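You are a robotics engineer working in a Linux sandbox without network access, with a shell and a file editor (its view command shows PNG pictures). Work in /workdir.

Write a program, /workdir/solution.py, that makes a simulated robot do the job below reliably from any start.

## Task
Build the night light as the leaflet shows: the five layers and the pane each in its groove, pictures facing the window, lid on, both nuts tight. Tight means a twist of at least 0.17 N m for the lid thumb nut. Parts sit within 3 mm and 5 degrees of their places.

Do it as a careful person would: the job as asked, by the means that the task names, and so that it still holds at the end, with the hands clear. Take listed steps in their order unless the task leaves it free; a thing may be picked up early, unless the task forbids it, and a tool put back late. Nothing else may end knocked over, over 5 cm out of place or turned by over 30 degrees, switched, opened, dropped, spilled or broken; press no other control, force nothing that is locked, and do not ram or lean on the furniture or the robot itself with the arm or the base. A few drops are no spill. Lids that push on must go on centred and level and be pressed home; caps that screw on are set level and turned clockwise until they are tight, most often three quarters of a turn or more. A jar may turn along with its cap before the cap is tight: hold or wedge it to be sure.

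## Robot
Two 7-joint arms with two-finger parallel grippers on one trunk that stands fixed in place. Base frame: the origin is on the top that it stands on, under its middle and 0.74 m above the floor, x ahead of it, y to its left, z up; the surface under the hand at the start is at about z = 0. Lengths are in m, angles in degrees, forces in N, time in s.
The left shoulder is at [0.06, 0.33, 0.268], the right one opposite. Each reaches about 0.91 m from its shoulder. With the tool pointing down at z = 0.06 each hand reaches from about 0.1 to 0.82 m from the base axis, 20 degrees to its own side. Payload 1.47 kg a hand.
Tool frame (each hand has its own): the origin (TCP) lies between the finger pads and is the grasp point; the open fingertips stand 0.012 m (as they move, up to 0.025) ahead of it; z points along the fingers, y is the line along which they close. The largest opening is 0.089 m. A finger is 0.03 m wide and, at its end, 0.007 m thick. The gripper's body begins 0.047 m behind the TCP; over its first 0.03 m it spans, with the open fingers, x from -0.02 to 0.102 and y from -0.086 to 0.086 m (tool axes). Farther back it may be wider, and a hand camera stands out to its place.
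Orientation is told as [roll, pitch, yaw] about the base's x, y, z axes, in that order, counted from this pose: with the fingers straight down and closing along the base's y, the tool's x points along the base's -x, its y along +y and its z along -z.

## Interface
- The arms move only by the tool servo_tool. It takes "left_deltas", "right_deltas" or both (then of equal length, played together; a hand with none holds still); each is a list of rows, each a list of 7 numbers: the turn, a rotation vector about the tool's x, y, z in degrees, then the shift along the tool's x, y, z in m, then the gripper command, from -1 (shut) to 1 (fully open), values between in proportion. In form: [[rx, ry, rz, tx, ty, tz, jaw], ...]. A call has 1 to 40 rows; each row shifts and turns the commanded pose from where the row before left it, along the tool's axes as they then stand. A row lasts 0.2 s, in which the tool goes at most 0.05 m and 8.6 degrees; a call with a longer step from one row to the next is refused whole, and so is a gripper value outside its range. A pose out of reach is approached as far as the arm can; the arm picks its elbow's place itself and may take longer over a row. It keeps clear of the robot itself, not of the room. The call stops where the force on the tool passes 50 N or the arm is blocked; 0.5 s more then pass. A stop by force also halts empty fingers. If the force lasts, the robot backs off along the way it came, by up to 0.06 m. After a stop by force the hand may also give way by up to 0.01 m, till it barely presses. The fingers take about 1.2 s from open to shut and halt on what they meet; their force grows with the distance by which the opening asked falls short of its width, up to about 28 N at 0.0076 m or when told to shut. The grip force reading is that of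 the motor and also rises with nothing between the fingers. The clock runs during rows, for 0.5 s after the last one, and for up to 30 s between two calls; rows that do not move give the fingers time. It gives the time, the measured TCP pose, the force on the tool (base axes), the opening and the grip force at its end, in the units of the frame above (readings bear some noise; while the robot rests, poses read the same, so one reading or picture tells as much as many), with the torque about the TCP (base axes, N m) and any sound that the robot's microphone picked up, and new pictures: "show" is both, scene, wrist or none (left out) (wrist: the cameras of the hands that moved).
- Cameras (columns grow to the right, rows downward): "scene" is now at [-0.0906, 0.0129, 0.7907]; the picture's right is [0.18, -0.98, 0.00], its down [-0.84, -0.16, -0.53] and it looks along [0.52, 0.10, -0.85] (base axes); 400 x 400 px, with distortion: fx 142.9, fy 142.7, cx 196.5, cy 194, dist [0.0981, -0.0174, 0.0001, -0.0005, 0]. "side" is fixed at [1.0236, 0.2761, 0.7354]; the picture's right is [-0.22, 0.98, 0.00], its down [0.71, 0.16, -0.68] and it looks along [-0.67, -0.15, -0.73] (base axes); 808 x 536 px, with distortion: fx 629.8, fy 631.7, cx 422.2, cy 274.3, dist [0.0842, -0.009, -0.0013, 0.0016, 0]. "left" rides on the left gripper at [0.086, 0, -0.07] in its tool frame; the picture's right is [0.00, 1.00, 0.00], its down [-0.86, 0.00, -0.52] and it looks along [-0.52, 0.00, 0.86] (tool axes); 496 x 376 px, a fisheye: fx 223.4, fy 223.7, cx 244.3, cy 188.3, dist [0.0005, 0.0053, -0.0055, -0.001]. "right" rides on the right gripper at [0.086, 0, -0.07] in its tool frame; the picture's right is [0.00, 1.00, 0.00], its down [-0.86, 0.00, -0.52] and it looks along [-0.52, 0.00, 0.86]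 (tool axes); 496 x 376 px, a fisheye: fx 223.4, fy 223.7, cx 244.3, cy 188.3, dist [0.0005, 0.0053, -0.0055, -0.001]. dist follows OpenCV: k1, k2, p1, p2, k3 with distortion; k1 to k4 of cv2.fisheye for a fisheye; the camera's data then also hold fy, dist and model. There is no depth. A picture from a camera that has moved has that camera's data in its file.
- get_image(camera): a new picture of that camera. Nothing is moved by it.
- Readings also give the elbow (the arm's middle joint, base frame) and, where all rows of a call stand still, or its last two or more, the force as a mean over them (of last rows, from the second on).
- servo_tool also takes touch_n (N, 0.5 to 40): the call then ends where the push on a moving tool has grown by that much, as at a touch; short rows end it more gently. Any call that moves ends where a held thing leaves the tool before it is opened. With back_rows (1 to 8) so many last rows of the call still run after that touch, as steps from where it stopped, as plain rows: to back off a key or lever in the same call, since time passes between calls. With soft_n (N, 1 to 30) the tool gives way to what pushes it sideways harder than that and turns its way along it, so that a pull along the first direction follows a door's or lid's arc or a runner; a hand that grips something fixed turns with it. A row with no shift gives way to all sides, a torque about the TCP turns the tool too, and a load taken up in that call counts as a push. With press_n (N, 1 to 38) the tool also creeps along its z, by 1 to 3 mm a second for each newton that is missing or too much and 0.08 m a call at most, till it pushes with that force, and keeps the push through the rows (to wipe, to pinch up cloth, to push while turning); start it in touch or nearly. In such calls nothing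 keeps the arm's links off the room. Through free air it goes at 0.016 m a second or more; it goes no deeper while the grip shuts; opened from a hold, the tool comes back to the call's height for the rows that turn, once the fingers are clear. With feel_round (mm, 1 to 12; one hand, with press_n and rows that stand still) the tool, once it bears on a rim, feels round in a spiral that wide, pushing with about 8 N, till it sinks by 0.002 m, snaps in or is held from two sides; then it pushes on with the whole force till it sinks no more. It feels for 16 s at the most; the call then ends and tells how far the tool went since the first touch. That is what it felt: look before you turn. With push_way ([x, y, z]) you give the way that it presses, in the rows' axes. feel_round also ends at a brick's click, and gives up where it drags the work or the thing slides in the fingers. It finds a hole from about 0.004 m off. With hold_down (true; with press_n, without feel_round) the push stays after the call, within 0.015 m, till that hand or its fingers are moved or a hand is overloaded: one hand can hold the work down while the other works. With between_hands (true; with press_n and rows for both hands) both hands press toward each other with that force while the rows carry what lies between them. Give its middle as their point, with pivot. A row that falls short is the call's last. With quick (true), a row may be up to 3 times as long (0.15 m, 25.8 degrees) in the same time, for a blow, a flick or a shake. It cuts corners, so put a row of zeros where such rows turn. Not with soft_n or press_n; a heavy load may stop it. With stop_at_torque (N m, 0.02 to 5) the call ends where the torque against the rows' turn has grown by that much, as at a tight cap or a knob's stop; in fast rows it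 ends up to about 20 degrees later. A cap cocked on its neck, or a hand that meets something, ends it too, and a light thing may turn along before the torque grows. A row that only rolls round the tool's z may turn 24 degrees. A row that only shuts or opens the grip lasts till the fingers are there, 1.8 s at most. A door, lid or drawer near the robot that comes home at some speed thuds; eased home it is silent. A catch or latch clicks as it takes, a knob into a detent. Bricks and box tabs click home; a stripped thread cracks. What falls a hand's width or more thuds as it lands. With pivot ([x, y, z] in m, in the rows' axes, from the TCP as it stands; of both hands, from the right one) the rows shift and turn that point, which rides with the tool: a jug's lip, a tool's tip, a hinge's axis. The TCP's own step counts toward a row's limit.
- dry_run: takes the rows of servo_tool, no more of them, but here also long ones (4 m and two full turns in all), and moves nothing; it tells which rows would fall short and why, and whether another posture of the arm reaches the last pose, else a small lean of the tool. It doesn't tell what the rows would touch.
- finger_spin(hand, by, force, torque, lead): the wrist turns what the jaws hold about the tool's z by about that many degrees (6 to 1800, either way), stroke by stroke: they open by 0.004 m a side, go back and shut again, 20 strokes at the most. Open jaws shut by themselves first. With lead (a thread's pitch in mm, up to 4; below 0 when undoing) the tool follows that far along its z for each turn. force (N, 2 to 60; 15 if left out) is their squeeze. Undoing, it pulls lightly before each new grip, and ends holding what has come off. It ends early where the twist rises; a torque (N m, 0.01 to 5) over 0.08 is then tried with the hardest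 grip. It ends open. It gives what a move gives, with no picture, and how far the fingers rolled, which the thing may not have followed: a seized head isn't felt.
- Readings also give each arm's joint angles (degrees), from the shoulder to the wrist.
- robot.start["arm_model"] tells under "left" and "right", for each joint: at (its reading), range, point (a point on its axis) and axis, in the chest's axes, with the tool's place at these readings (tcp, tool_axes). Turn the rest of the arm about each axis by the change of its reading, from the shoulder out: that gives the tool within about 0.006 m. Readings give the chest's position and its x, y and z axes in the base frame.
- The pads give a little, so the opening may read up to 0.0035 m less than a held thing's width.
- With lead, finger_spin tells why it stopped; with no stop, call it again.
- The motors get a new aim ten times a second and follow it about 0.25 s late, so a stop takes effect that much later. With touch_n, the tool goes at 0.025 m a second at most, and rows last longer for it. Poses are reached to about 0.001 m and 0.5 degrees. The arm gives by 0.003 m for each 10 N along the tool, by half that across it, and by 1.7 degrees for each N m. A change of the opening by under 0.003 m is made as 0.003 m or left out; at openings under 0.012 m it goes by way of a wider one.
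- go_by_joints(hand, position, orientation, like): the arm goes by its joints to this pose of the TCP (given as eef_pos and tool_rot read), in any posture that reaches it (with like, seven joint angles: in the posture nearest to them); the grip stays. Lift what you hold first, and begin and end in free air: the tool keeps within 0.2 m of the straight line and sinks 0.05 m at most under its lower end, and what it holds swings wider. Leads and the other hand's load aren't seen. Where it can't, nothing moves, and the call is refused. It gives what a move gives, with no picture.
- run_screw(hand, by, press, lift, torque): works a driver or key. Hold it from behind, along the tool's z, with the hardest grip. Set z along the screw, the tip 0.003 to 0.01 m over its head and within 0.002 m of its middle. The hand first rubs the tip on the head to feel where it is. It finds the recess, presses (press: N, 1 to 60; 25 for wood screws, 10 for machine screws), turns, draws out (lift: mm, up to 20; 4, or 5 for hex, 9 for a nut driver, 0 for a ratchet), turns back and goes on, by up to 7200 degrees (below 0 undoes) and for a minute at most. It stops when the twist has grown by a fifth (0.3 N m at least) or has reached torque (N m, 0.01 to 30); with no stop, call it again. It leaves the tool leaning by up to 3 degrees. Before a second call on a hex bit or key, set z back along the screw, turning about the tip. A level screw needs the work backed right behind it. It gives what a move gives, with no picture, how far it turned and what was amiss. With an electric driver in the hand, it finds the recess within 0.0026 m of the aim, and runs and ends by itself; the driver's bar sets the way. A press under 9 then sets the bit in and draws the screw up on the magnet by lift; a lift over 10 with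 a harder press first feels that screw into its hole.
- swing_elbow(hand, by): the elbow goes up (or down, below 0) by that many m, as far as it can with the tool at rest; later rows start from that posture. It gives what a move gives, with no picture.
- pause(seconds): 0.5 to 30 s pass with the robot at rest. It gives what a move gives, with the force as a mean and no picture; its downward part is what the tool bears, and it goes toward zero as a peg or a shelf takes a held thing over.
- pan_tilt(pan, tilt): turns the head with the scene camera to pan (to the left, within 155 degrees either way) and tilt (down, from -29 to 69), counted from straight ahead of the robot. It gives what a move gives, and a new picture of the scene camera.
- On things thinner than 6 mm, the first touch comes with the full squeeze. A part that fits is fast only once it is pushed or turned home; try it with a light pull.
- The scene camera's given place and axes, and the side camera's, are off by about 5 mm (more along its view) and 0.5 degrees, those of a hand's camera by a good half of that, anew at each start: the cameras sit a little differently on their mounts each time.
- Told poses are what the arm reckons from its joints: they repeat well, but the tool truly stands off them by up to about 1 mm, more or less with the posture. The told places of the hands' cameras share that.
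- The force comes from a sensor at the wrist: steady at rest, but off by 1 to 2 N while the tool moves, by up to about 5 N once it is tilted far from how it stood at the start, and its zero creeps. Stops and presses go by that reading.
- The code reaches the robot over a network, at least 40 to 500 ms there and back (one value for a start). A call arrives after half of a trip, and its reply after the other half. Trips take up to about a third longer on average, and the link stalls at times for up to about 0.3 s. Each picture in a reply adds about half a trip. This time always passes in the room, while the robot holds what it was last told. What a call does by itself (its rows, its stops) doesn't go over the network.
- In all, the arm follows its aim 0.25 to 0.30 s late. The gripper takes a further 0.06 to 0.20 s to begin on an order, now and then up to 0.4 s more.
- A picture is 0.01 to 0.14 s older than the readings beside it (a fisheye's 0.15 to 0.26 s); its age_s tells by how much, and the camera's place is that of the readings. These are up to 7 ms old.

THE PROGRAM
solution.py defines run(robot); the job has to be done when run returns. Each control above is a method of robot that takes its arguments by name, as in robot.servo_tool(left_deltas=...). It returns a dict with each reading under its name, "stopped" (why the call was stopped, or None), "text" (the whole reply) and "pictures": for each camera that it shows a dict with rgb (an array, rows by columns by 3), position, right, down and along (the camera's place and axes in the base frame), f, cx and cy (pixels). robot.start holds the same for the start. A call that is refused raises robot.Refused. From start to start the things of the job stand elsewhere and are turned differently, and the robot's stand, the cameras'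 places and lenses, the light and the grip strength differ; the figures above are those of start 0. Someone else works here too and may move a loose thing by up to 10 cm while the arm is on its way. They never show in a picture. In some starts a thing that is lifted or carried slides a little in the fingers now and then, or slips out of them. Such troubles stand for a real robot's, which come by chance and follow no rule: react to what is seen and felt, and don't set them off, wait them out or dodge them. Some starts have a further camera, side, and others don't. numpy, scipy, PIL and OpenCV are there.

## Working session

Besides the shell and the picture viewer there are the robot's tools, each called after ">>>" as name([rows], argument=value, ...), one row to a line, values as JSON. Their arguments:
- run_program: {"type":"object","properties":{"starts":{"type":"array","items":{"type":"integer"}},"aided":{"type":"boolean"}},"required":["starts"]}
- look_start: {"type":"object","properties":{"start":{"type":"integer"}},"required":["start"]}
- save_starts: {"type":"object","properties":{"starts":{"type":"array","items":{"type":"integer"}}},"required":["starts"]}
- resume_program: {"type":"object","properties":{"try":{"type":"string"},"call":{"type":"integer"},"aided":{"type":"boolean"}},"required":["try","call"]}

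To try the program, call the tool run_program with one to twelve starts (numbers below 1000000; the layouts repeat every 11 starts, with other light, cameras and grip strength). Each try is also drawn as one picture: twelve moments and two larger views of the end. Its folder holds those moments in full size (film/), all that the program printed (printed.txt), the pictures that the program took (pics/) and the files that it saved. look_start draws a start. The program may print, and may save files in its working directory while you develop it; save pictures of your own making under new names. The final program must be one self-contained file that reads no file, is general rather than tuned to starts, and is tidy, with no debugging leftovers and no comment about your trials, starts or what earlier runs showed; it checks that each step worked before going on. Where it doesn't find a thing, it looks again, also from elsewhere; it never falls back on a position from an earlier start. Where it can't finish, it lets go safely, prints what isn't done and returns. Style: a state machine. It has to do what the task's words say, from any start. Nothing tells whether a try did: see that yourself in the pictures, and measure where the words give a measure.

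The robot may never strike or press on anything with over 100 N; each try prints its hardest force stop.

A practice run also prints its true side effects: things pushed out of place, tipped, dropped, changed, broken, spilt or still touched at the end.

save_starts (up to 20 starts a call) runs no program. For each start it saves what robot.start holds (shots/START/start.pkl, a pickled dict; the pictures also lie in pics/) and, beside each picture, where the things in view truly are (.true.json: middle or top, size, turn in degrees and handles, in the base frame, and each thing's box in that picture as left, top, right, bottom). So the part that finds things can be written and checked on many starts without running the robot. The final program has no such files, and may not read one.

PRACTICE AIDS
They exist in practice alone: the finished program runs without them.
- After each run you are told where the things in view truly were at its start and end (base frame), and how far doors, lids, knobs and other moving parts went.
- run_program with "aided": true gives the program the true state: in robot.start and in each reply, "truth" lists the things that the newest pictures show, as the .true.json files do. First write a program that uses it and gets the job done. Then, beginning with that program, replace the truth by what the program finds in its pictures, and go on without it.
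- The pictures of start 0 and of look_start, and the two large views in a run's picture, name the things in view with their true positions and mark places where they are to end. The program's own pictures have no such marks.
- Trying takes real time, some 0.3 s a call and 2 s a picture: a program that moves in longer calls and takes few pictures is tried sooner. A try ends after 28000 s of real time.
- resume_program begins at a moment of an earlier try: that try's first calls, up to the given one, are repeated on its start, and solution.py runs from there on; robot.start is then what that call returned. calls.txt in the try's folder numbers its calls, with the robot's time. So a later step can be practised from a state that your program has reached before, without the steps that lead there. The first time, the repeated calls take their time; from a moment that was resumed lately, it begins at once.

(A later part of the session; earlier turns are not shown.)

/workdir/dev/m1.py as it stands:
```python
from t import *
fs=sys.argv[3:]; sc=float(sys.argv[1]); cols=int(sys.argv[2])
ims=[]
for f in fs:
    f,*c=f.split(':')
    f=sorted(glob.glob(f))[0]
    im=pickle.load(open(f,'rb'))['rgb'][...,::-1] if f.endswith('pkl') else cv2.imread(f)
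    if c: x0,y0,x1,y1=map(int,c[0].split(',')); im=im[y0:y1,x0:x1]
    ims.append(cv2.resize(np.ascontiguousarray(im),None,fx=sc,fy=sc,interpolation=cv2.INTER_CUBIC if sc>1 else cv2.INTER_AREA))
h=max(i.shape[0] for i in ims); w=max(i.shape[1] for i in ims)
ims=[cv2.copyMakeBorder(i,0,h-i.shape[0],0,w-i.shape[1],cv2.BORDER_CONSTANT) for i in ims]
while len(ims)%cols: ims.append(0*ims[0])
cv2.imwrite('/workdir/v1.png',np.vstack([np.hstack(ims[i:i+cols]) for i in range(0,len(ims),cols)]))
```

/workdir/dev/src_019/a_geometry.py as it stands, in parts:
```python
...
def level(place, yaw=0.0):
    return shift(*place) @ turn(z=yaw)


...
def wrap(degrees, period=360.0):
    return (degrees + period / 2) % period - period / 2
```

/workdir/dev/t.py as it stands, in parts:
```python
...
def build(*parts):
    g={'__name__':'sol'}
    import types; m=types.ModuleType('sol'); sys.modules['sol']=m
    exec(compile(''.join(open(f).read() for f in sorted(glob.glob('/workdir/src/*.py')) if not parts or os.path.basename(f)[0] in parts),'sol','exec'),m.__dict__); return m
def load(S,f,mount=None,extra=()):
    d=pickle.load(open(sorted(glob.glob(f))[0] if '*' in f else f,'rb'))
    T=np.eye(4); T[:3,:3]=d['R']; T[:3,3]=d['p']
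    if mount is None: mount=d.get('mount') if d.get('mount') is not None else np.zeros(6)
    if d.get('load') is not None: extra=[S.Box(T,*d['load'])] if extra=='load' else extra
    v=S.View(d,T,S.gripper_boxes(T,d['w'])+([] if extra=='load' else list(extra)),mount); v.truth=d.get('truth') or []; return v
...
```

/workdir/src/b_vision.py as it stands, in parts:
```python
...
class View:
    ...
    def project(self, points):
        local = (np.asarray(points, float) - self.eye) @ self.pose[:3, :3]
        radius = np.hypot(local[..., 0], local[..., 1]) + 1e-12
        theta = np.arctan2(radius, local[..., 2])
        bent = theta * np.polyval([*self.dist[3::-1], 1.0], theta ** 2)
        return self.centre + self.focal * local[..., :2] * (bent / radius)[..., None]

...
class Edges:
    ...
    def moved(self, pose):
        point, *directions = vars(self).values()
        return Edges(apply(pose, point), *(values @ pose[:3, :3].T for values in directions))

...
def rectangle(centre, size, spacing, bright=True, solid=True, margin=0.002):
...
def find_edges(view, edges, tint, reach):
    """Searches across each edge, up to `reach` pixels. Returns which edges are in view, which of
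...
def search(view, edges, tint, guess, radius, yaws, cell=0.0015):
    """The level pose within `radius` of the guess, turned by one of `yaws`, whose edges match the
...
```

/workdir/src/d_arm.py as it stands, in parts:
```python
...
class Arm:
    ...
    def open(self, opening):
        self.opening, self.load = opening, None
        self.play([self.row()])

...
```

>>> run_program(starts=[1,2,4,5,6,7], aided=true)

```text
start 1: the program ran to its end; ended at 778 s after 490 calls; force stops 0; side effects: none; picture: runs/022_start1/film.png
truly, at the start (base frame, m): night light case middle [0.439, 0.173, 0.066], turned -179.0 degrees; sky layer middle [0.665, 0.138, 0.054], turned -179.0 degrees; mountain layer middle [0.667, 0.024, 0.054], turned -179.0 degrees; forest layer middle [0.664, 0.214, 0.054], turned -179.0 degrees; cottage layer middle [0.666, 0.062, 0.054], turned -179.0 degrees; meadow layer middle [0.664, 0.176, 0.054], turned -179.0 degrees; night light pane middle [0.666, 0.1, 0.054], turned -179.0 degrees; lamp lid middle [0.222, 0.099, 0.03], turned -179.0 degrees; lid thumb nut middle [0.261, 0.209, 0.013], turned 91.0 degrees; lid thumb nut middle [0.181, 0.208, 0.013], turned 91.0 degrees; night light leaflet middle [0.32, -0.144, 0.133], turned 171.0 degrees; lamp lid board middle [0.221, 0.144, 0.008], turned -179.0 degrees; layer rack middle [0.665, 0.119, 0.008], turned -179.0 degrees
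truly, at the end (base frame, m): night light case middle [0.441, 0.172, 0.066], turned 180.0 degrees; sky layer middle [0.44, 0.135, 0.062], turned 180.0 degrees; mountain layer middle [0.44, 0.149, 0.062], turned 180.0 degrees; forest layer middle [0.44, 0.165, 0.062], turned 180.0 degrees; cottage layer middle [0.441, 0.179, 0.062], turned 180.0 degrees; meadow layer middle [0.44, 0.194, 0.062], turned 180.0 degrees; night light pane middle [0.441, 0.21, 0.062], turned 180.0 degrees; lamp lid middle [0.44, 0.171, 0.126], turned 0.0 degrees; lid thumb nut middle [0.26, 0.21, 0.013], turned 91.0 degrees; lid thumb nut middle [0.522, 0.171, 0.127], turned -106.0 degrees; night light leaflet middle [0.32, -0.144, 0.133], turned 171.0 degrees
pane, AIM: it doesn't sit in the hand as it should
pane, AIM: it doesn't sit in the hand as it should
pane, AIM: it doesn't sit in the hand as it should
pane, AIM: it doesn't sit in the hand as it should
first nut, TIGHTEN: the twist didn't rise far enough
first nut, TIGHTEN: the twist didn't rise far enough
first nut, TIGHTEN: the twist didn't rise far enough
first nut, AIM: its stud isn't to be seen
first nut, AIM: its stud isn't to be seen
first nut, AIM: its stud isn't to be seen
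first nut, AIM: its stud isn't to be seen
first nut, AIM: its stud isn't to be seen
first nut, AIM: its stud isn't to be seen
Not done: first nut, second nut

start 2: the program ran to its end; ended at 800 s after 457 calls; force stops 0; side effects: none; picture: runs/022_start2/film.png
truly, at the start (base frame, m): night light case middle [0.456, 0.124, 0.066], turned 165.0 degrees; sky layer middle [0.67, 0.134, 0.054], turned 180.0 degrees; mountain layer middle [0.67, 0.02, 0.054], turned -180.0 degrees; forest layer middle [0.67, 0.21, 0.054], turned 180.0 degrees; cottage layer middle [0.67, 0.058, 0.054], turned 180.0 degrees; meadow layer middle [0.67, 0.172, 0.054], turned 180.0 degrees; night light pane middle [0.67, 0.096, 0.054], turned 180.0 degrees; lamp lid middle [0.166, 0.101, 0.03], turned 169.0 degrees; lid thumb nut middle [0.226, 0.201, 0.013], turned 79.0 degrees; lid thumb nut middle [0.148, 0.217, 0.013], turned 79.0 degrees; night light leaflet middle [0.355, -0.159, 0.133], turned 167.0 degrees; lamp lid board middle [0.175, 0.145, 0.008], turned 169.0 degrees
truly, at the end (base frame, m): night light case middle [0.456, 0.122, 0.066], turned 164.0 degrees; sky layer middle [0.445, 0.086, 0.062], turned 164.0 degrees; mountain layer middle [0.449, 0.1, 0.062], turned 164.0 degrees; forest layer middle [0.453, 0.115, 0.062], turned 164.0 degrees; cottage layer middle [0.457, 0.129, 0.062], turned 164.0 degrees; meadow layer middle [0.462, 0.144, 0.062], turned 164.0 degrees; night light pane middle [0.467, 0.158, 0.062], turned 164.0 degrees; lamp lid middle [0.456, 0.123, 0.126], turned -16.0 degrees; lid thumb nut middle [0.534, 0.099, 0.127], turned -130.0 degrees; lid thumb nut middle [0.378, 0.145, 0.127], turned 38.0 degrees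; night light leaflet middle [0.355, -0.159, 0.133], turned 167.0 degrees
second nut, PLACE: it didn't go into its place
second nut, PLACE: it didn't go into its place
second nut, PLACE: it didn't go into its place
second nut, PLACE: it didn't go into its place

start 4: the program ran to its end; ended at 588 s after 523 calls; force stops 0; side effects: none; picture: runs/022_start4/film.png
truly, at the start (base frame, m): night light case middle [0.453, 0.132, 0.066], turned 150.0 degrees; sky layer middle [0.67, 0.134, 0.054], turned -180.0 degrees; mountain layer middle [0.67, 0.02, 0.054], turned -180.0 degrees; forest layer middle [0.67, 0.21, 0.054], turned -180.0 degrees; cottage layer middle [0.67, 0.058, 0.054], turned -180.0 degrees; meadow layer middle [0.67, 0.172, 0.054], turned -180.0 degrees; night light pane middle [0.67, 0.096, 0.054], turned -180.0 degrees; lamp lid middle [0.206, 0.102, 0.03], turned -171.0 degrees; lid thumb nut middle [0.228, 0.217, 0.013], turned 99.0 degrees; lid thumb nut middle [0.149, 0.204, 0.013], turned 99.0 degrees; night light leaflet middle [0.423, -0.163, 0.133], turned -179.0 degrees; lamp lid board middle [0.199, 0.147, 0.008], turned -171.0 degrees
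truly, at the end (base frame, m): night light case middle [0.453, 0.132, 0.066], turned 150.0 degrees; sky layer middle [0.435, 0.099, 0.062], turned 150.0 degrees; mountain layer middle [0.441, 0.113, 0.062], turned 150.0 degrees; forest layer middle [0.448, 0.126, 0.062], turned 150.0 degrees; cottage layer middle [0.457, 0.138, 0.062], turned 150.0 degrees; meadow layer middle [0.464, 0.152, 0.062], turned 150.0 degrees; night light pane middle [0.671, 0.052, 0.018], turned 180.0 degrees; lamp lid middle [0.206, 0.102, 0.03], turned -171.0 degrees; lid thumb nut middle [0.228, 0.217, 0.013], turned 99.0 degrees; lid thumb nut middle [0.149, 0.204, 0.013], turned 99.0 degrees; night light leaflet middle [0.423, -0.163, 0.133], turned -179.0 degrees
forest layer, PICK: it slipped out of the fingers
pane, AIM: it doesn't sit in the hand as it should
pane, AIM: it doesn't sit in the hand as it should
pane, AIM: it doesn't sit in the hand as it should
pane, AIM: it doesn't sit in the hand as it should
pane, AIM: it doesn't sit in the hand as it should
pane, AIM: it doesn't sit in the hand as it should
pane, FIND: the left hand didn't get where it should
pane, FIND: the right hand finds no pane within its reach
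pane, FIND: the left hand finds no pane within its reach
Not done: pane, lid, first nut, second nut

start 5: the program ran to its end; ended at 712 s after 442 calls; force stops 0; side effects: none; picture: runs/022_start5/film.png
truly, at the start (base frame, m): night light case middle [0.449, 0.146, 0.066], turned -167.0 degrees; sky layer middle [0.67, 0.134, 0.054], turned -180.0 degrees; mountain layer middle [0.67, 0.02, 0.054], turned -180.0 degrees; forest layer middle [0.67, 0.21, 0.054], turned -180.0 degrees; cottage layer middle [0.67, 0.058, 0.054], turned -180.0 degrees; meadow layer middle [0.67, 0.172, 0.054], turned -180.0 degrees; night light pane middle [0.67, 0.096, 0.054], turned -180.0 degrees; lamp lid middle [0.18, 0.068, 0.03], turned 171.0 degrees; lid thumb nut middle [0.236, 0.17, 0.013], turned 81.0 degrees; lid thumb nut middle [0.157, 0.182, 0.013], turned 81.0 degrees; night light leaflet middle [0.495, -0.162, 0.133], turned 171.0 degrees; layer rack middle [0.67, 0.115, 0.008], turned -180.0 degrees; lamp lid board middle [0.187, 0.112, 0.008], turned 171.0 degrees; yellow t-shirt middle [0.846, -0.152, 0.023], its own corners (two of the hem, then the upper outer ends) [[0.935, -0.133, 0.002], [0.865, -0.074, 0.015], [0.791, -0.065, 0.011], [0.881, -0.254, 0.001]], the middle of its top edge [0.739, -0.12, 0.014], 24% lying open
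truly, at the end (base frame, m): night light case middle [0.449, 0.148, 0.066], turned -169.0 degrees; sky layer middle [0.456, 0.112, 0.062], turned -169.0 degrees; mountain layer middle [0.453, 0.125, 0.062], turned -169.0 degrees; forest layer middle [0.45, 0.141, 0.062], turned -169.0 degrees; cottage layer middle [0.448, 0.155, 0.062], turned -169.0 degrees; meadow layer middle [0.444, 0.17, 0.062], turned -169.0 degrees; night light pane middle [0.442, 0.184, 0.062], turned -169.0 degrees; lamp lid middle [0.448, 0.147, 0.126], turned 11.0 degrees; lid thumb nut middle [0.237, 0.17, 0.013], turned 67.0 degrees; lid thumb nut middle [0.528, 0.163, 0.127], turned -99.0 degrees; night light leaflet middle [0.495, -0.162, 0.133], turned 171.0 degrees
first nut, AIM: its stud isn't to be seen
first nut, AIM: its stud isn't to be seen
first nut, AIM: its stud isn't to be seen
first nut, AIM: its stud isn't to be seen
first nut, AIM: its stud isn't to be seen
first nut, AIM: its stud isn't to be seen
first nut, AIM: its stud isn't to be seen
first nut, AIM: its stud isn't to be seen
first nut, AIM: its stud isn't to be seen
Not done: first nut, second nut

start 6: the program ran to its end; ended at 723 s after 585 calls; force stops 0; side effects: none; picture: runs/022_start6/film.png
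truly, at the start (base frame, m): night light case middle [0.457, 0.167, 0.066], turned 176.0 degrees; sky layer middle [0.67, 0.134, 0.054], turned 180.0 degrees; mountain layer middle [0.67, 0.02, 0.054], turned -180.0 degrees; forest layer middle [0.67, 0.21, 0.054], turned 180.0 degrees; cottage layer middle [0.67, 0.058, 0.054], turned 180.0 degrees; meadow layer middle [0.67, 0.172, 0.054], turned 180.0 degrees; night light pane middle [0.67, 0.096, 0.054], turned 180.0 degrees; lamp lid middle [0.229, 0.093, 0.03], turned -165.0 degrees; lid thumb nut middle [0.24, 0.209, 0.013], turned 105.0 degrees; lid thumb nut middle [0.162, 0.189, 0.013], turned 105.0 degrees; night light leaflet middle [0.401, -0.157, 0.133], turned 179.0 degrees; lamp lid board middle [0.218, 0.136, 0.008], turned -165.0 degrees
truly, at the end (base frame, m): night light case middle [0.457, 0.167, 0.066], turned 176.0 degrees; sky layer middle [0.453, 0.129, 0.062], turned 176.0 degrees; mountain layer middle [0.456, 0.144, 0.062], turned 176.0 degrees; forest layer middle [0.457, 0.159, 0.062], turned 176.0 degrees; cottage layer middle [0.458, 0.174, 0.062], turned 176.0 degrees; meadow layer middle [0.458, 0.189, 0.062], turned 176.0 degrees; night light pane middle [0.671, 0.144, 0.018], turned 180.0 degrees; lamp lid middle [0.229, 0.093, 0.03], turned -165.0 degrees; lid thumb nut middle [0.24, 0.209, 0.013], turned 105.0 degrees; lid thumb nut middle [0.162, 0.189, 0.013], turned 105.0 degrees; night light leaflet middle [0.401, -0.157, 0.133], turned 179.0 degrees; lamp lid board middle [0.218, 0.136, 0.008], turned -165.0 degrees
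pane, PICK: the fingers didn't get hold of it
pane, AIM: it doesn't sit in the hand as it should
pane, AIM: it doesn't sit in the hand as it should
pane, AIM: it doesn't sit in the hand as it should
pane, AIM: it doesn't sit in the hand as it should
pane, AIM: it doesn't sit in the hand as it should
pane, FIND: the left hand finds no pane within its reach
pane, FIND: the right hand finds no pane within its reach
pane, FIND: the left hand finds no pane within its reach
Not done: pane, lid, first nut, second nut

start 7: the program ran to its end; ended at 829 s after 510 calls; force stops 0; side effects: none; picture: runs/022_start7/film.png
truly, at the start (base frame, m): night light case middle [0.435, 0.118, 0.066], turned 178.0 degrees; sky layer middle [0.67, 0.134, 0.054], turned -180.0 degrees; mountain layer middle [0.67, 0.02, 0.054], turned -180.0 degrees; forest layer middle [0.67, 0.21, 0.054], turned -180.0 degrees; cottage layer middle [0.67, 0.058, 0.054], turned -180.0 degrees; meadow layer middle [0.67, 0.172, 0.054], turned -180.0 degrees; night light pane middle [0.67, 0.096, 0.054], turned -180.0 degrees; lamp lid middle [0.182, 0.103, 0.03], turned 166.0 degrees; lid thumb nut middle [0.247, 0.201, 0.013], turned 76.0 degrees; lid thumb nut middle [0.169, 0.22, 0.013], turned 76.0 degrees; night light leaflet middle [0.407, -0.156, 0.133], turned -179.0 degrees; lamp lid board middle [0.193, 0.147, 0.008], turned 166.0 degrees
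truly, at the end (base frame, m): night light case middle [0.433, 0.117, 0.066], turned 178.0 degrees; sky layer middle [0.431, 0.08, 0.062], turned 178.0 degrees; mountain layer middle [0.432, 0.095, 0.062], turned 178.0 degrees; forest layer middle [0.432, 0.11, 0.062], turned 178.0 degrees; cottage layer middle [0.433, 0.125, 0.062], turned 178.0 degrees; meadow layer middle [0.433, 0.139, 0.062], turned 178.0 degrees; night light pane middle [0.672, 0.143, 0.018], turned 179.0 degrees; lamp lid middle [0.182, 0.103, 0.03], turned 166.0 degrees; lid thumb nut middle [0.247, 0.201, 0.013], turned 76.0 degrees; lid thumb nut middle [0.169, 0.22, 0.013], turned 76.0 degrees; night light leaflet middle [0.407, -0.156, 0.133], turned -179.0 degrees
sky layer, AIM: it doesn't sit in the hand as it should
pane, AIM: it doesn't sit in the hand as it should
pane, AIM: it doesn't sit in the hand as it should
pane, AIM: it doesn't sit in the hand as it should
pane, AIM: it doesn't sit in the hand as it should
pane, AIM: it doesn't sit in the hand as it should
pane, AIM: it doesn't sit in the hand as it should
pane, FIND: the left hand finds no pane within its reach
pane, FIND: the right hand finds no pane within its reach
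pane, FIND: the left hand finds no pane within its reach
Not done: pane, lid, first nut, second nut
```

```bash
cd /workdir && L(){ awk "/$2/{f=1} f{print; if(++n>=$3) exit}" runs/$1/log.txt | cut -c1-${4:-190}; echo =======; }; L 022_start4 "pane FIND" 75 170; L 022_start6 "pane FIND" 14
```

```text
 258.8 #212 pane FIND
 260.1 #213     jaws 0.024 0.0241 T [0.   0.04 0.  ]
 260.1 #213     fit pane [33] [668.9  94.9 101.4] y-0.1 r[0. 0.] sup 1.00 
 264.1 #217   look 38 left [623.1  95.3 187. ] y-180.0 r[-0.2  0.2]
 264.1 #217     fit pane [38] [668.9  96.5 101.7] y-0.4 r[0. 0.] sup 1.00 
 266.7 #221   look 39 left [717.6  96.1 186.7] y179.4 r[-0.2  0.2]
 266.7 #221     fit pane [38, 39] [668.9  96.5 101.7] y-0.4 r[-0.   0.2] sup 0.87 
 266.7 #221 pane PICK
 270.0 #224     settled [-0.3 -0.4 -0.3 -0.5] [669.   96.7 133.3] y179.5 r[-0.2  0.2]
 271.6 #225     felt True [668.7  96.7 108.3] y179.4 r[-0.3  0.2] goal z 108.7
 273.0 #226     jaws 0.0 0.0026 T [-0.05  0.06  0.04]
 273.0 #226     grip [0.24 0.   6.63] [0. 0. 0.]
 276.6 #227       TRUTH night light pane (0.67, 0.097, 0.195) 179.0 0
 276.6 #227 pane AIM
 279.4 #228       TRUTH night light pane (0.472, 0.163, 0.195) 150.0 0
 280.5 #229       TRUTH night light pane (0.472, 0.164, 0.194) 150.0 0
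 280.5 #230   look 40 left [470.5 164.3 249.1] y150.0 r[0.  0.2]
 280.5 #230     fit case [40] [452.5 132.   -0.2] y-30.2 r[0. 0.] sup 0.86 
 281.8 #231       TRUTH night light pane (0.472, 0.164, 0.173) 150.0 0
 282.8 #233   look 41 left [471.4 164.3 228.1] y150.0 r[0.  0.2]
 282.8 #233     fit case [41] [452.6 132.1   0. ] y-30.1 r[0. 0.] sup 0.86 
 282.8 #233     fit pane [41] [471.9 163.3 221.5] y-30.3 r[ 0.  -0.2] sup 0.55 
 282.8 #233 TROUBLE it doesn't sit in the hand as it should -> AIM
 282.8 #233 pane AIM
 283.9 #234       TRUTH night light pane (0.472, 0.164, 0.195) 150.0 0
 285.7 #237   look 42 left [470.8 164.6 249.8] y150.0 r[0.  0.2]
 285.7 #237     fit case [42] [452.6 131.9  -0. ] y-30.1 r[0. 0.] sup 0.86 
 287.0 #238       TRUTH night light pane (0.472, 0.164, 0.173) 150.0 0
 288.0 #239       TRUTH night light pane (0.472, 0.163, 0.174) 150.0 0
 288.0 #240   look 43 left [471.1 164.1 228.3] y150.0 r[0.  0.2]
 288.0 #240     fit case [43] [452.5 132.1   0. ] y-30.1 r[0. 0.] sup 0.87 
 288.0 #240     fit pane [43] [471.7 163.1 221.7] y-30.3 r[ 0.  -0.2] sup 0.55 
 288.0 #240 TROUBLE it doesn't sit in the hand as it should -> AIM
 288.0 #240 pane AIM
 289.1 #241       TRUTH night light pane (0.472, 0.163, 0.19) 150.0 0
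 289.9 #242       TRUTH night light pane (0.472, 0.164, 0.189) 150.0 0
 290.9 #244   look 44 left [471.1 164.2 249.7] y150.0 r[0.  0.2]
 290.9 #244     fit case [44] [452.8 132.   -0.2] y-30.2 r[0. 0.] sup 0.87 
 292.2 #245       TRUTH night light pane (0.472, 0.164, 0.168) 150.0 0
 293.3 #246       TRUTH night light pane (0.472, 0.163, 0.168) 150.0 0
 293.3 #247   look 45 left [470.8 164.1 228.3] y150.0 r[0.  0.2]
 293.3 #247     fit case [45] [452.5 132.   -0.3] y-30.1 r[0. 0.] sup 0.87 
 293.3 #247     fit pane [45] [472.5 162.6 221.7] y-29.9 r[-0.  -0.2] sup 0.64 
 293.3 #247 TROUBLE it doesn't sit in the hand as it should -> PUT_BACK
 293.3 #247 pane PUT_BACK
 294.4 #248       TRUTH night light pane (0.472, 0.164, 0.189) 150.0 0
 297.2 #249       TRUTH night light pane (0.67, 0.097, 0.19) 179.0 0
 300.2 #250       TRUTH night light pane (0.67, 0.096, 0.078) 180.0 0
 301.6 #251       TRUTH night light pane (0.67, 0.096, 0.068) 180.0 0
 303.2 #252       TRUTH night light pane (0.67, 0.097, 0.068) 180.0 0
 303.2 #252     settled [ 0.4 -0.1] [669.3  96.7 128. ] y179.7 r[-0.2  0.1]
 305.3 #253     stop [0.6696, 0.0966, 0.114] [0.1, 0.1, 179.4] F [0.4, 0.1, 0.6] [-0.09, 0.02, 0.08] w 0.0033 J7 6.8 stopped in row 7 (left hand): the force on the tool c
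 305.3 #253       TRUTH night light pane (0.671, 0.097, 0.054) 180.0 0
 306.6 #254     stop [0.6693, 0.0966, 0.1139] [0.1, 0.1, 179.4] F [0.4, 0.1, 0.5] [-0.07, 0.05, 0.08] w 0.0033 J7 6.9 stopped in row 2 (left hand): the force on the tool 
 306.6 #254     felt False [669.3  96.6 113.9] y179.4 r[0.1 0.1] goal z 108.7
 307.8 #255       TRUTH night light pane (0.671, 0.1, 0.054) 180.0 4
 307.8 #255     jaws 0.0233 0.0228 T [-0.05  0.02  0.  ]
 307.8 #255 pane FIND
 308.6 #256     jaws 0.024 0.0228 T [-0.04  0.02  0.  ]
 311.6 #261   look 46 left [622.6  96.3 186.9] y179.9 r[ 0.1 -0.2]
 311.6 #261     fit pane [46] [669.8 103.1 100.9] y-0.4 r[0. 0.] sup 1.00 
 314.2 #265   look 47 left [717.9 102.5 186.1] y179.9 r[ 0.1 -0.2]
 314.2 #265     fit pane [46, 47] [669.8 103.1 100.9] y-0.4 r[-0.  -0.2] sup 0.54 
 314.2 #265 pane PICK
 320.7 #270     settled [-0.2  0.1 -0.2 -0.1] [669.9 103.2 132.1] y179.5 r[-0.2  0.2]
 322.3 #271     felt True [670.2 103.3 107.4] y179.6 r[-0.3  0.2] goal z 107.9
 323.7 #272       TRUTH night light pane (0.671, 0.102, 0.054) 180.0 1
 323.7 #272       TRUTH layer rack (0.67, 0.12, 0.008) 180.0 0
 323.7 #272     jaws 0.0 0.0026 T [-0.21  0.01  0.  ]
 323.7 #272     grip [-0.27  0.    6.58] [0. 0. 0.]
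 327.4 #273       TRUTH night light pane (0.671, 0.103, 0.196) 180.0 0
 327.4 #273       TRUTH layer rack (0.67, 0.121, 0.008) 180.0 0
 327.4 #273 pane AIM
 330.2 #274       TRUTH night light pane (0.472, 0.164, 0.196) 150.0 0
 331.2 #276   look 48 left [471.8 163.7 250.4] y150.0 r[-0.2  0. ]
=======
 285.9 #211 pane FIND
 287.5 #212     jaws 0.024 0.0241 T [0.01 0.04 0.  ]
 287.5 #212     fit pane [31] [669.9  96.4 101.2] y0.3 r[0. 0.] sup 1.00 
 293.2 #216   look 36 left [624.3  95.6 186.1] y-179.3 r[-0.1 -0. ]
 293.2 #216     fit pane [36] [669.5  98.1 102. ] y0.1 r[0. 0.] sup 0.57 
 293.2 #216     fit pane [1] [663.3  97.5 108.2] y0.0 r[0. 0.] sup 1.00 
 296.9 #220   look 37 left [617.5  97.1 192.2] y-179.8 r[-0.1  0. ]
 296.9 #220     fit pane [37] [662.9  98.  129.5] y0.2 r[0. 0.] sup 0.81 
 299.5 #224   look 38 left [617.   97.1 213.8] y-179.8 r[-0.1  0.1]
 299.5 #224     fit pane [38] [662.8  97.9 133. ] y0.3 r[0. 0.] sup 0.81 
 302.6 #228   look 39 left [711.9  97.7 217.3] y-179.4 r[-0.1  0. ]
 302.6 #228     fit pane [38, 39] [662.8  97.9 133. ] y0.1 r[ 0.  -0.2] sup 0.70 
 302.6 #228 pane PICK
 308.1 #232     settled [-0.2 -0.6 -0.2 -0.4] [662.8  97.5 164.6] y-179.8 r[-0.1  0.2]
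=======
```

```bash
cd /workdir && L(){ awk "/$2/{f=1} f{print; if(++n>=$3) exit}" runs/$1/log.txt | cut -c1-${4:-190}; echo =======; }; L 022_start1 "first nut RUN_DOWN" 62 200; L 022_start5 "first nut RUN_DOWN" 22 200
```

```text
 464.6 #379 first nut RUN_DOWN
 465.4 #380     felt True [521.  173.  150.9] y-179.0 r[0.2 0.1] goal z 150.5
 526.6 #381     stop [0.5211, 0.1735, 0.1491] [0.6, 0.4, -179.8] F [-0.1, -0.1, 0.0] [0.05, 0.0, 0.01] w 0.0381 J7 49.4 fingers rolled: 900.0 | strokes: 7
 526.6 #381       yaws [('case', -179.0), (' nut', 91.0)]
 526.6 #381       TRUTH nut (0.521, 0.174, 0.128) 0
 573.9 #382     stop [0.5208, 0.1729, 0.1473] [0.7, -0.1, -130.5] F [0.0, -0.1, 0.0] [0.03, 0.02, 0.0] w 0.0381 J7 2.7 fingers rolled: 533.0 | strokes: 6 | stopped: the twist at the wrist rose to the 
 573.9 #382       yaws [('case', -179.0), (' nut', -86.0)]
 573.9 #382       TRUTH lamp lid (0.44, 0.172, 0.126) 1.0 0
 573.9 #382       TRUTH nut (0.521, 0.173, 0.127) 0
 573.9 #382 first nut TIGHTEN
 589.7 #383     stop [0.5209, 0.1727, 0.1469] [0.1, 0.2, -166.4] F [-0.3, -0.1, 0.1] [0.03, -0.03, 0.01] w 0.0375 J7 36.3 fingers rolled: 60.0 | strokes: 2
 589.7 #383       yaws [('case', -180.0), (' nut', -100.0)]
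 589.7 #383       TRUTH night light case (0.44, 0.173, 0.066) -180.0 0
 589.7 #383 TROUBLE the twist didn't rise far enough -> CHECK
 589.7 #383 first nut CHECK
 590.5 #384     jaws 0.04 0.0405 T [ 0.02 -0.04  0.01]
 594.1 #388   look 66 right [434.3 172.8 185.6] y-178.8 r[0.2 0.3]
 594.1 #388     fit lid [66] [439.6 172.4 111.8] y0.8 r[0. 0.] sup 0.96 
 595.7 #389     fit nut [66] [521.4 172.7 133. ] y0.8 r[0. 0.] sup 0.62 
 596.7 #391   look 67 right [494.4 173.6 185.4] y-178.8 r[0.2 0.3]
 596.7 #391     fit nut [66, 67] [521.5 173.2 133.9] y0.8 r[0. 0.] sup 0.65 
 596.7 #391 first nut RUN_DOWN
 600.4 #394     felt True [521.6 173.5 147.6] y-178.8 r[0.2 0.3] goal z 147.4
 612.0 #395     stop [0.5217, 0.1733, 0.1475] [0.3, 0.3, -178.3] F [-0.2, 0.1, 0.2] [0.0, -0.02, 0.01] w 0.0375 J7 47.6 fingers rolled: 0.0 | strokes: 2 | stopped: the twist at the wrist rose to the t
 612.0 #395       yaws [('case', -180.0), (' nut', -100.0)]
 612.0 #395 first nut TIGHTEN
 627.3 #396     stop [0.5217, 0.1727, 0.1473] [0.1, 0.3, 145.2] F [-0.2, -0.1, 0.1] [0.02, -0.01, 0.01] w 0.0369 J7 81.9 fingers rolled: 60.0 | strokes: 2
 627.3 #396       yaws [('case', -180.0), (' nut', -105.0)]
 627.3 #396 TROUBLE the twist didn't rise far enough -> CHECK
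 627.3 #396 first nut CHECK
 628.6 #397     jaws 0.04 0.0396 T [0.01 0.01 0.  ]
 632.4 #401   look 68 right [434.9 172.7 185.7] y-179.2 r[0.1 0. ]
 632.4 #401     fit lid [68] [439.7 172.2 111.9] y0.7 r[0. 0.] sup 0.97 
 634.6 #402     fit nut [68] [521.4 172.9 133. ] y0.7 r[0. 0.] sup 0.67 
 635.6 #404   look 69 right [494.4 174.5 184.6] y-179.2 r[0.1 0. ]
 635.6 #404     fit nut [68, 69] [521.5 172.7 134.2] y0.7 r[0. 0.] sup 0.65 
 635.6 #404 first nut RUN_DOWN
 640.0 #407     felt True [521.7 173.3 147.3] y-179.2 r[0. 0.] goal z 147.7
 651.4 #408     stop [0.5215, 0.1729, 0.1477] [0.1, 0.1, -178.5] F [-0.2, -0.1, 0.1] [0.02, -0.02, 0.01] w 0.0372 J7 47.6 fingers rolled: 0.0 | strokes: 2 | stopped: the twist at the wrist rose to the
 651.4 #408       yaws [('case', -180.0), (' nut', -105.0)]
 651.4 #408 first nut TIGHTEN
 666.9 #409     stop [0.5208, 0.1715, 0.1474] [-0.1, 0.0, 159.2] F [-0.3, 0.1, 0.1] [-0.01, -0.05, 0.0] w 0.036 J7 68.4 fingers rolled: 60.0 | strokes: 2
 666.9 #409       yaws [('case', 180.0), (' nut', -106.0)]
 666.9 #409       TRUTH night light case (0.441, 0.172, 0.066) 180.0 0
 666.9 #409       TRUTH lamp lid (0.44, 0.171, 0.126) 0.0 0
 666.9 #409       TRUTH nut (0.522, 0.171, 0.127) 0
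 666.9 #409 TROUBLE the twist didn't rise far enough -> CHECK
 666.9 #409 first nut CHECK
 667.9 #410     jaws 0.04 0.0399 T [ 0.   -0.05  0.  ]
 671.5 #414   look 70 right [435.1 171.8 185. ] y-179.4 r[-0.2  0.1]
 671.5 #414     fit lid [70] [439.8 171.4 111.8] y0.1 r[0. 0.] sup 0.96 
 672.8 #415     fit nut [70] [521.7 170.7 133. ] y0.1 r[0. 0.] sup 0.54 
 672.8 #415 first nut FIND
 673.8 #416     jaws 0.05 0.0501 T [ 0.   -0.03  0.01]
 673.8 #416     fit nut [63] [180.7 208.4  19. ] y-0.0 r[0. 0.] sup 1.00 
 680.5 #421   look 71 right [266.7 208.2 181.2] y0.1 r[ 0.3 -0.3]
 680.5 #421     fit nut [71] [261.4 209.   19. ] y-0.0 r[0. 0.] sup 1.00 
 683.1 #426   look 72 right [347.8 208.7 180.4] y0.1 r[ 0.3 -0.3]
 683.1 #426     fit nut [72] [260.9 209.2  19. ] y-0.0 r[0. 0.] sup 0.90 
 683.1 #427 first nut PICK
 687.6 #431   look 73 right [260.4 208.8  67.3] y0.0 r[ 0.2 -0.3]
 687.6 #431     fit nut [72, 73] [260.9 209.4  19.1] y-0.0 r[0. 0.] sup 0.96 
=======
 429.4 #325 first nut RUN_DOWN
 430.2 #326     felt True [528.3 164.2 150.8] y-166.8 r[0.  0.1] goal z 150.5
 492.7 #327     stop [0.5276, 0.1643, 0.1469] [-0.4, -1.0, -167.4] F [0.3, -0.2, 0.0] [0.04, 0.06, 0.0] w 0.0372 J7 36.5 fingers rolled: 900.0 | strokes: 7
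 492.7 #327       yaws [('case', -167.0), (' nut', 89.0)]
 492.7 #327       TRUTH nut (0.528, 0.164, 0.128) 0
 540.2 #328     stop [0.5286, 0.1636, 0.1451] [-0.9, -0.6, -100.5] F [0.2, -0.3, -0.3] [0.06, 0.02, -0.01] w 0.0359 J7 -27.1 fingers rolled: 516.0 | strokes: 6 | stopped: the twist at the wrist rose t
 540.2 #328       yaws [('case', -169.0), (' nut', -87.0)]
 540.2 #328       TRUTH night light case (0.449, 0.148, 0.066) -169.0 0
 540.2 #328       TRUTH lamp lid (0.448, 0.147, 0.126) 11.0 0
 540.2 #328       TRUTH nut (0.528, 0.163, 0.127) 0
 540.2 #328 first nut TIGHTEN
 553.2 #329     stop [0.5284, 0.1633, 0.1452] [-0.5, -0.8, -121.1] F [0.2, 0.1, -0.3] [-0.01, 0.03, -0.02] w 0.0359 J7 -7.6 fingers rolled: 10.0 | strokes: 2 | stopped: the twist at the wrist rose to 
 553.2 #329       yaws [('case', -169.0), (' nut', -99.0)]
 553.2 #329 first nut CHECK
 554.6 #330     jaws 0.04 0.0399 T [-0.02  0.03 -0.02]
 558.9 #334   look 56 right [444.1 144.7 185.3] y-167.2 r[ 0.  -0.2]
 558.9 #334     fit lid [56] [448.6 147.7 112.1] y10.7 r[0. 0.] sup 0.91 
 560.3 #335     fit nut [56] [528.5 163.3 133. ] y10.7 r[0. 0.] sup 0.58 
 560.3 #335 first nut FIND
 561.6 #336     jaws 0.05 0.05 T [ 0.02  0.01 -0.02]
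 561.6 #336     fit nut [53] [156.9 182.1  19. ] y-0.0 r[0. 0.] sup 1.00 
 568.3 #341   look 57 right [243.5 182.6 180.5] y-0.2 r[0.  0.1]
=======
```

```bash
cd /workdir/dev && python m1.py 2.2 4 ../runs/022_start4/v038.pkl:170,0,330,250 ../runs/022_start6/v036.pkl:170,0,330,250 ../runs/022_start6/v037.pkl:170,0,330,250 ../runs/019_start2/v037.pkl:170,0,330,250 ../runs/022_start4/v041.pkl:170,0,330,250 ../runs/019_start2/v040.pkl:170,0,330,250 ../runs/019_start3/v042.pkl:170,0,330,250 ../runs/022_start7/v014.pkl:170,0,330,250; grep -B3 -A6 "sky layer.*sup 0.[0-5]" ../runs/022_start7/log.txt | head -30 | cut -c1-150
```

```text
  50.8 #36     fit case [8] [435.2 117.6  -2.4] y-1.7 r[0. 0.] sup 0.92 
  50.8 #36     fit case [2, 3, 4, 5, 6, 7, 8] [435.  118.2   0. ] y-1.6 r[0. 0.] sup 0.88 [ 1.49  1.33 -1.96  0.05 -0.21 -0.17]
  54.2 #37     jaws 0.024 0.0243 T [-0.06  0.    0.  ]
  54.2 #37     fit sky layer [2] [149.5 -35.2 103. ] y-66.0 r[0. 0.] sup 0.00 
  54.2 #37     fit sky layer [1] [683.9 138.8  85.5] y-0.2 r[-0.   1.6] sup 1.00 
  62.6 #39       TRUTH yellow t-shirt (0.846, -0.152, 0.023) None None
  65.2 #42   look 9 left [637.4 139.7 169.1] y179.7 r[-0.1 -0.1]
  65.2 #42     fit sky layer [9] [672.4 133.7  85.5] y0.2 r[-0. -0.] sup 0.93 
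  71.5 #48   look 10 left [626.1 134.1 169.5] y-179.8 r[-0.1 -0.1]
  71.5 #48     fit sky layer [10] [654.3 134.9  85.5] y0.1 r[-0.  0.] sup 0.93 
--
 118.0 #80       TRUTH sky layer (0.425, 0.081, 0.161) 179.0 0
 119.4 #82   look 17 left [433.9  80.8 229.8] y178.5 r[-0.2  0.2]
 119.4 #82     fit case [17] [434.5 118.4  -0.1] y-1.7 r[0. 0.] sup 0.90 
 119.4 #82     fit sky layer [17] [431.   80.2 222.5] y-1.5 r[-0.2  1. ] sup 0.53 
 119.4 #82 TROUBLE it doesn't sit in the hand as it should -> AIM
 119.4 #82 sky layer AIM
 121.5 #83       TRUTH sky layer (0.425, 0.081, 0.182) 178.0 0
 122.8 #84       TRUTH sky layer (0.425, 0.081, 0.182) 179.0 0
 124.1 #86   look 18 left [434.3  81.2 250.2] y178.5 r[-0.1  0.2]
 124.1 #86     fit case [18] [434.3 118.5   0. ] y-1.6 r[0. 0.] sup 0.93 
```

View /workdir/v1.png

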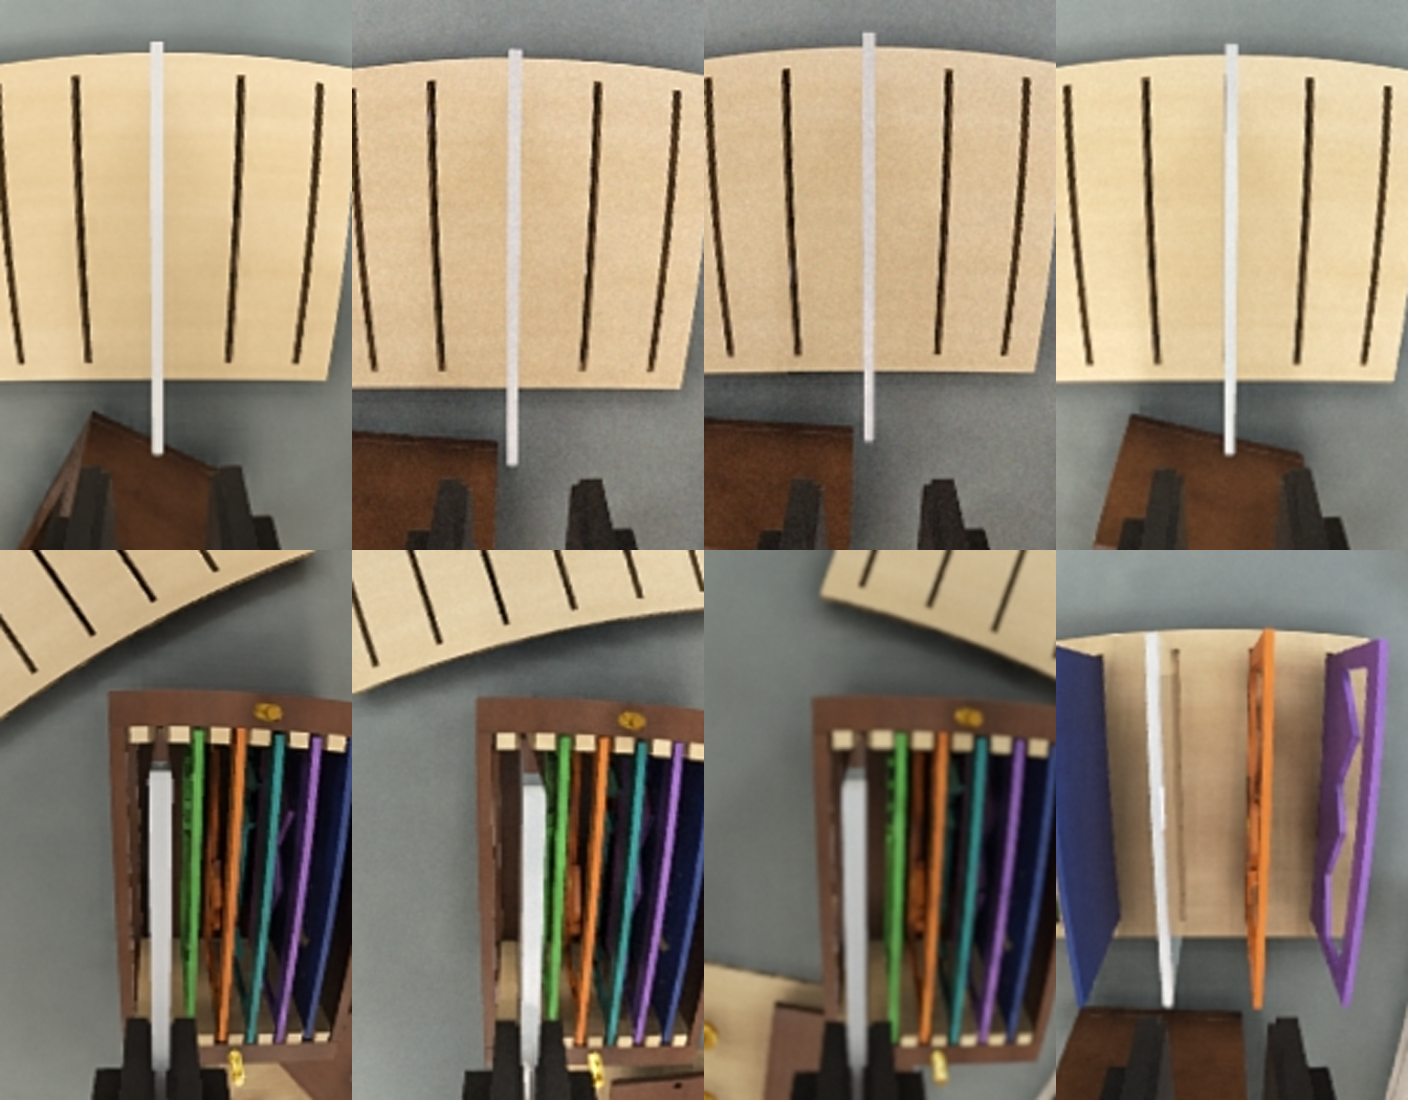

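```bash
cd /workdir/dev && cat > t11.py <<'E'
from t import *
import re
S=build('a','b','c')
def dims(v,th,pose):
    top=S.rectangle((0,0,0),(0.146,0.003),0.006,solid=False); E=top.moved(pose)
    seen,found,px,ac=S.find_edges(v,E,th.fine,3)
    u=v.project(E.point); per=np.sum((v.project(E.point+1e-3*E.rise)-u)*ac,axis=1)
    off=-np.sum((px-u)*ac,axis=1)   # px outward
    g=lambda m:(np.median((off/per)[m&found]) if (m&found).any() else np.nan)
    r=top.rise
    return g(r[:,0]<-.5),g(r[:,0]>.5),3+g(r[:,1]<-.5)+g(r[:,1]>.5), found.sum()/seen.sum()
for run in sorted(glob.glob('/workdir/runs/0[12][92]_start*')):
    if not os.path.exists(run+'/log.txt'): continue
    res={}; state=None
    for l in open(run+'/log.txt'):
        m=re.match(r'\s*[\d.]+ #\d+ (\S.*) (FIND|PICK|AIM|PLACE|CHECK|NEXT)$',l)
        if m: name,state=m.groups()
        m=re.search(r'fit (\w+ layer|pane) \[(\d+)\] \[(.*?)\] y(\S+) r',l)
        if m:
            v=load(S,run+'/v%03d.pkl'%int(m[2])); p=np.array([float(x) for x in m[3].split()])/1e3
            th=[t for t in S.PLATES if t.name==m[1]][0]
            if state=='FIND':
                if v.tool[2,3]>0.2 or abs(v.tool[1,3]-p[1])>0.01 or p[0]<0.6: continue
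                p[2]=0.103
            elif state=='CHECK': p[2]=0.111
            res.setdefault((m[1]=='pane',state),[]).append(dims(v,th,S.level(p,S.wrap(float(m[4]),180))))
    print(run[14:])
    for k in sorted(res):
        a=np.array(res[k]); print('   ',k,'len+',np.round(a[:,0]+a[:,1],1)[:7] if k[1]!='AIM' else '','width',np.round(a[:,2],1)[:7],'found',np.round(a[:,3].min(),2))
E
python t11.py
```

```text
019_start1
    (False, 'AIM') len+  width [3.2 3.3 3.2 3.5 3.3] found 0.91
    (False, 'CHECK') len+ [1.8 1.6 1.5 1.1 1.3] width [3.7 3.7 3.5 3.5 3.7] found 1.0
    (False, 'FIND') len+ [0.9 0.9 1.2 nan 0.8 1.1] width [3.4 3.3 3.4 3.1 3.1 3. ] found 1.0
019_start2
    (False, 'AIM') len+  width [4.  4.  3.7 4.  3.9] found 0.86
    (False, 'CHECK') len+ [1.4 1.6 1.  0.2 1.2] width [3.9 3.9 3.7 3.6 3.6] found 1.0
    (False, 'FIND') len+ [0.6 1.2 0.4 1.1 0.8 1.1] width [3.4 3.8 3.5 3.8 3.7 3.5] found 1.0
    (True, 'AIM') len+  width [3.8] found 1.0
    (True, 'CHECK') len+ [-0.8] width [3.9] found 1.0
    (True, 'FIND') len+ [-1.3] width [3.7] found 1.0
019_start3
    (False, 'AIM') len+  width [3.3 3.8 3.5 3.7 3.7] found 0.91
    (False, 'CHECK') len+ [1.5 2.2 1.6 1.4 1.4] width [3.9 4.1 3.8 3.9 3.8] found 1.0
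    (False, 'FIND') len+ [1.1 0.4 0.4 nan 1.2 1.1] width [3.4 3.7 3.2 3.6 3.3 3.3] found 1.0
    (True, 'AIM') len+  width [3.9] found 1.0
    (True, 'CHECK') len+ [-0.9] width [4.3] found 1.0
    (True, 'FIND') len+ [-0.6 -1.1] width [3.7 3.5] found 1.0
019_start9
    (False, 'AIM') len+  width [3.4 3.5 3.3] found 0.91
    (False, 'CHECK') len+ [1.4 2.2 1.7] width [3.9 3.9 3.8] found 1.0
    (False, 'FIND') len+ [0.7 0.6 1.4 0.4] width [3.7 4.9 3.5 3.8] found 0.94
022_start1
    (False, 'AIM') len+  width [3.8 3.3 3.3 3.4 3.5] found 0.91
    (False, 'CHECK') len+ [1.9 1.3 1.6 0.8 1.1] width [3.7 3.7 3.4 3.8 3.7] found 1.0
    (False, 'FIND') len+ [0.6 0.5 0.9 0.6 0.6] width [3.9 3.3 3.2 3.3 3.1] found 1.0
    (True, 'AIM') len+  width [3.7 3.6 3.6 3.8 3.8] found 1.0
    (True, 'CHECK') len+ [-0.9] width [4.1] found 1.0
    (True, 'FIND') len+ [-1.2 -1.4] width [3.6 3.6] found 1.0
022_start2
    (False, 'AIM') len+  width [4.  3.9 3.8 4.  3.8] found 0.91
    (False, 'CHECK') len+ [1.7 1.7 0.8 0.3 1.1] width [3.8 4.1 3.5 3.8 3.7] found 1.0
    (False, 'FIND') len+ [0.3 1.  0.1 0.8 0.8] width [3.7 3.8 3.7 3.3 3.3] found 1.0
    (True, 'AIM') len+  width [3.9] found 1.0
    (True, 'CHECK') len+ [-0.8] width [3.9] found 1.0
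    (True, 'FIND') len+ [-1.2] width [3.5] found 1.0
022_start4
    (False, 'AIM') len+  width [3.3 3.2 3.2 3.2 3.2] found 0.91
    (False, 'CHECK') len+ [2.1 1.1 0.7 1.1 1.3] width [3.4 3.5 3.3 3.2 3.3] found 1.0
    (False, 'FIND') len+ [0.4 0.3 0.5 0.2 0.8 0.5] width [3.2 3.3 3.  4.9 3.3 3. ] found 0.98
    (True, 'AIM') len+  width [3.7 3.7 3.5 3.7 3.7 3.7] found 0.96
    (True, 'FIND') len+ [-1.3 -1.9 -1.9  nan  nan  nan  nan] width [3.9 4.4 4.4 5.7 0.8 5.7 nan] found 0.33
022_start5
    (False, 'AIM') len+  width [3.4 3.5 3.3 3.5 3.3] found 0.9
    (False, 'CHECK') len+ [1.5 1.6 1.7 1.  1.1] width [3.4 3.6 3.4 3.5 3.5] found 1.0
    (False, 'FIND') len+ [1.  0.2 0.8 0.8 0.9] width [3.2 3.7 3.1 3.5 3.3] found 1.0
    (True, 'AIM') len+  width [3.8] found 1.0
    (True, 'CHECK') len+ [-1.9] width [4.1] found 1.0
    (True, 'FIND') len+ [-1.] width [3.6] found 1.0
022_start6
    (False, 'AIM') len+  width [3.2 3.4 3.2 3.4 3.1] found 1.0
    (False, 'CHECK') len+ [1.1 1.3 1.5 0.5 0.9] width [3.4 3.5 3.5 4.  3.3] found 1.0
    (False, 'FIND') len+ [1.2 0.8 1.  0.7 1.1] width [3.5 3.3 3.2 3.2 3.3] found 1.0
    (True, 'AIM') len+  width [3.8 3.8 3.7 3.7 3.7] found 1.0
    (True, 'FIND') len+ [-1.   nan -1.6 -1.4 -1.4  nan  nan] width [3.9 3.6 3.5 3.6 3.6 2.3 2.1] found 0.37
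022_start7
    (False, 'AIM') len+  width [2.7 2.8 3.2 3.1 3.2 3.2] found 0.77
    (False, 'CHECK') len+ [1.6 1.5 1.4 0.7 1. ] width [3.5 3.5 3.4 3.5 3.5] found 1.0
    (False, 'FIND') len+ [nan nan nan nan 1.1 1.1 0.9] width [3.5 3.2 3.2 3.3 3.4 3.  3.2] found 0.85
    (True, 'AIM') len+  width [3.7 3.7 3.7 3.7 3.7 3.7] found 1.0
    (True, 'FIND') len+ [-0.8 -1.5 -1.5] width [3.8 4.  4. ] found 1.0
```

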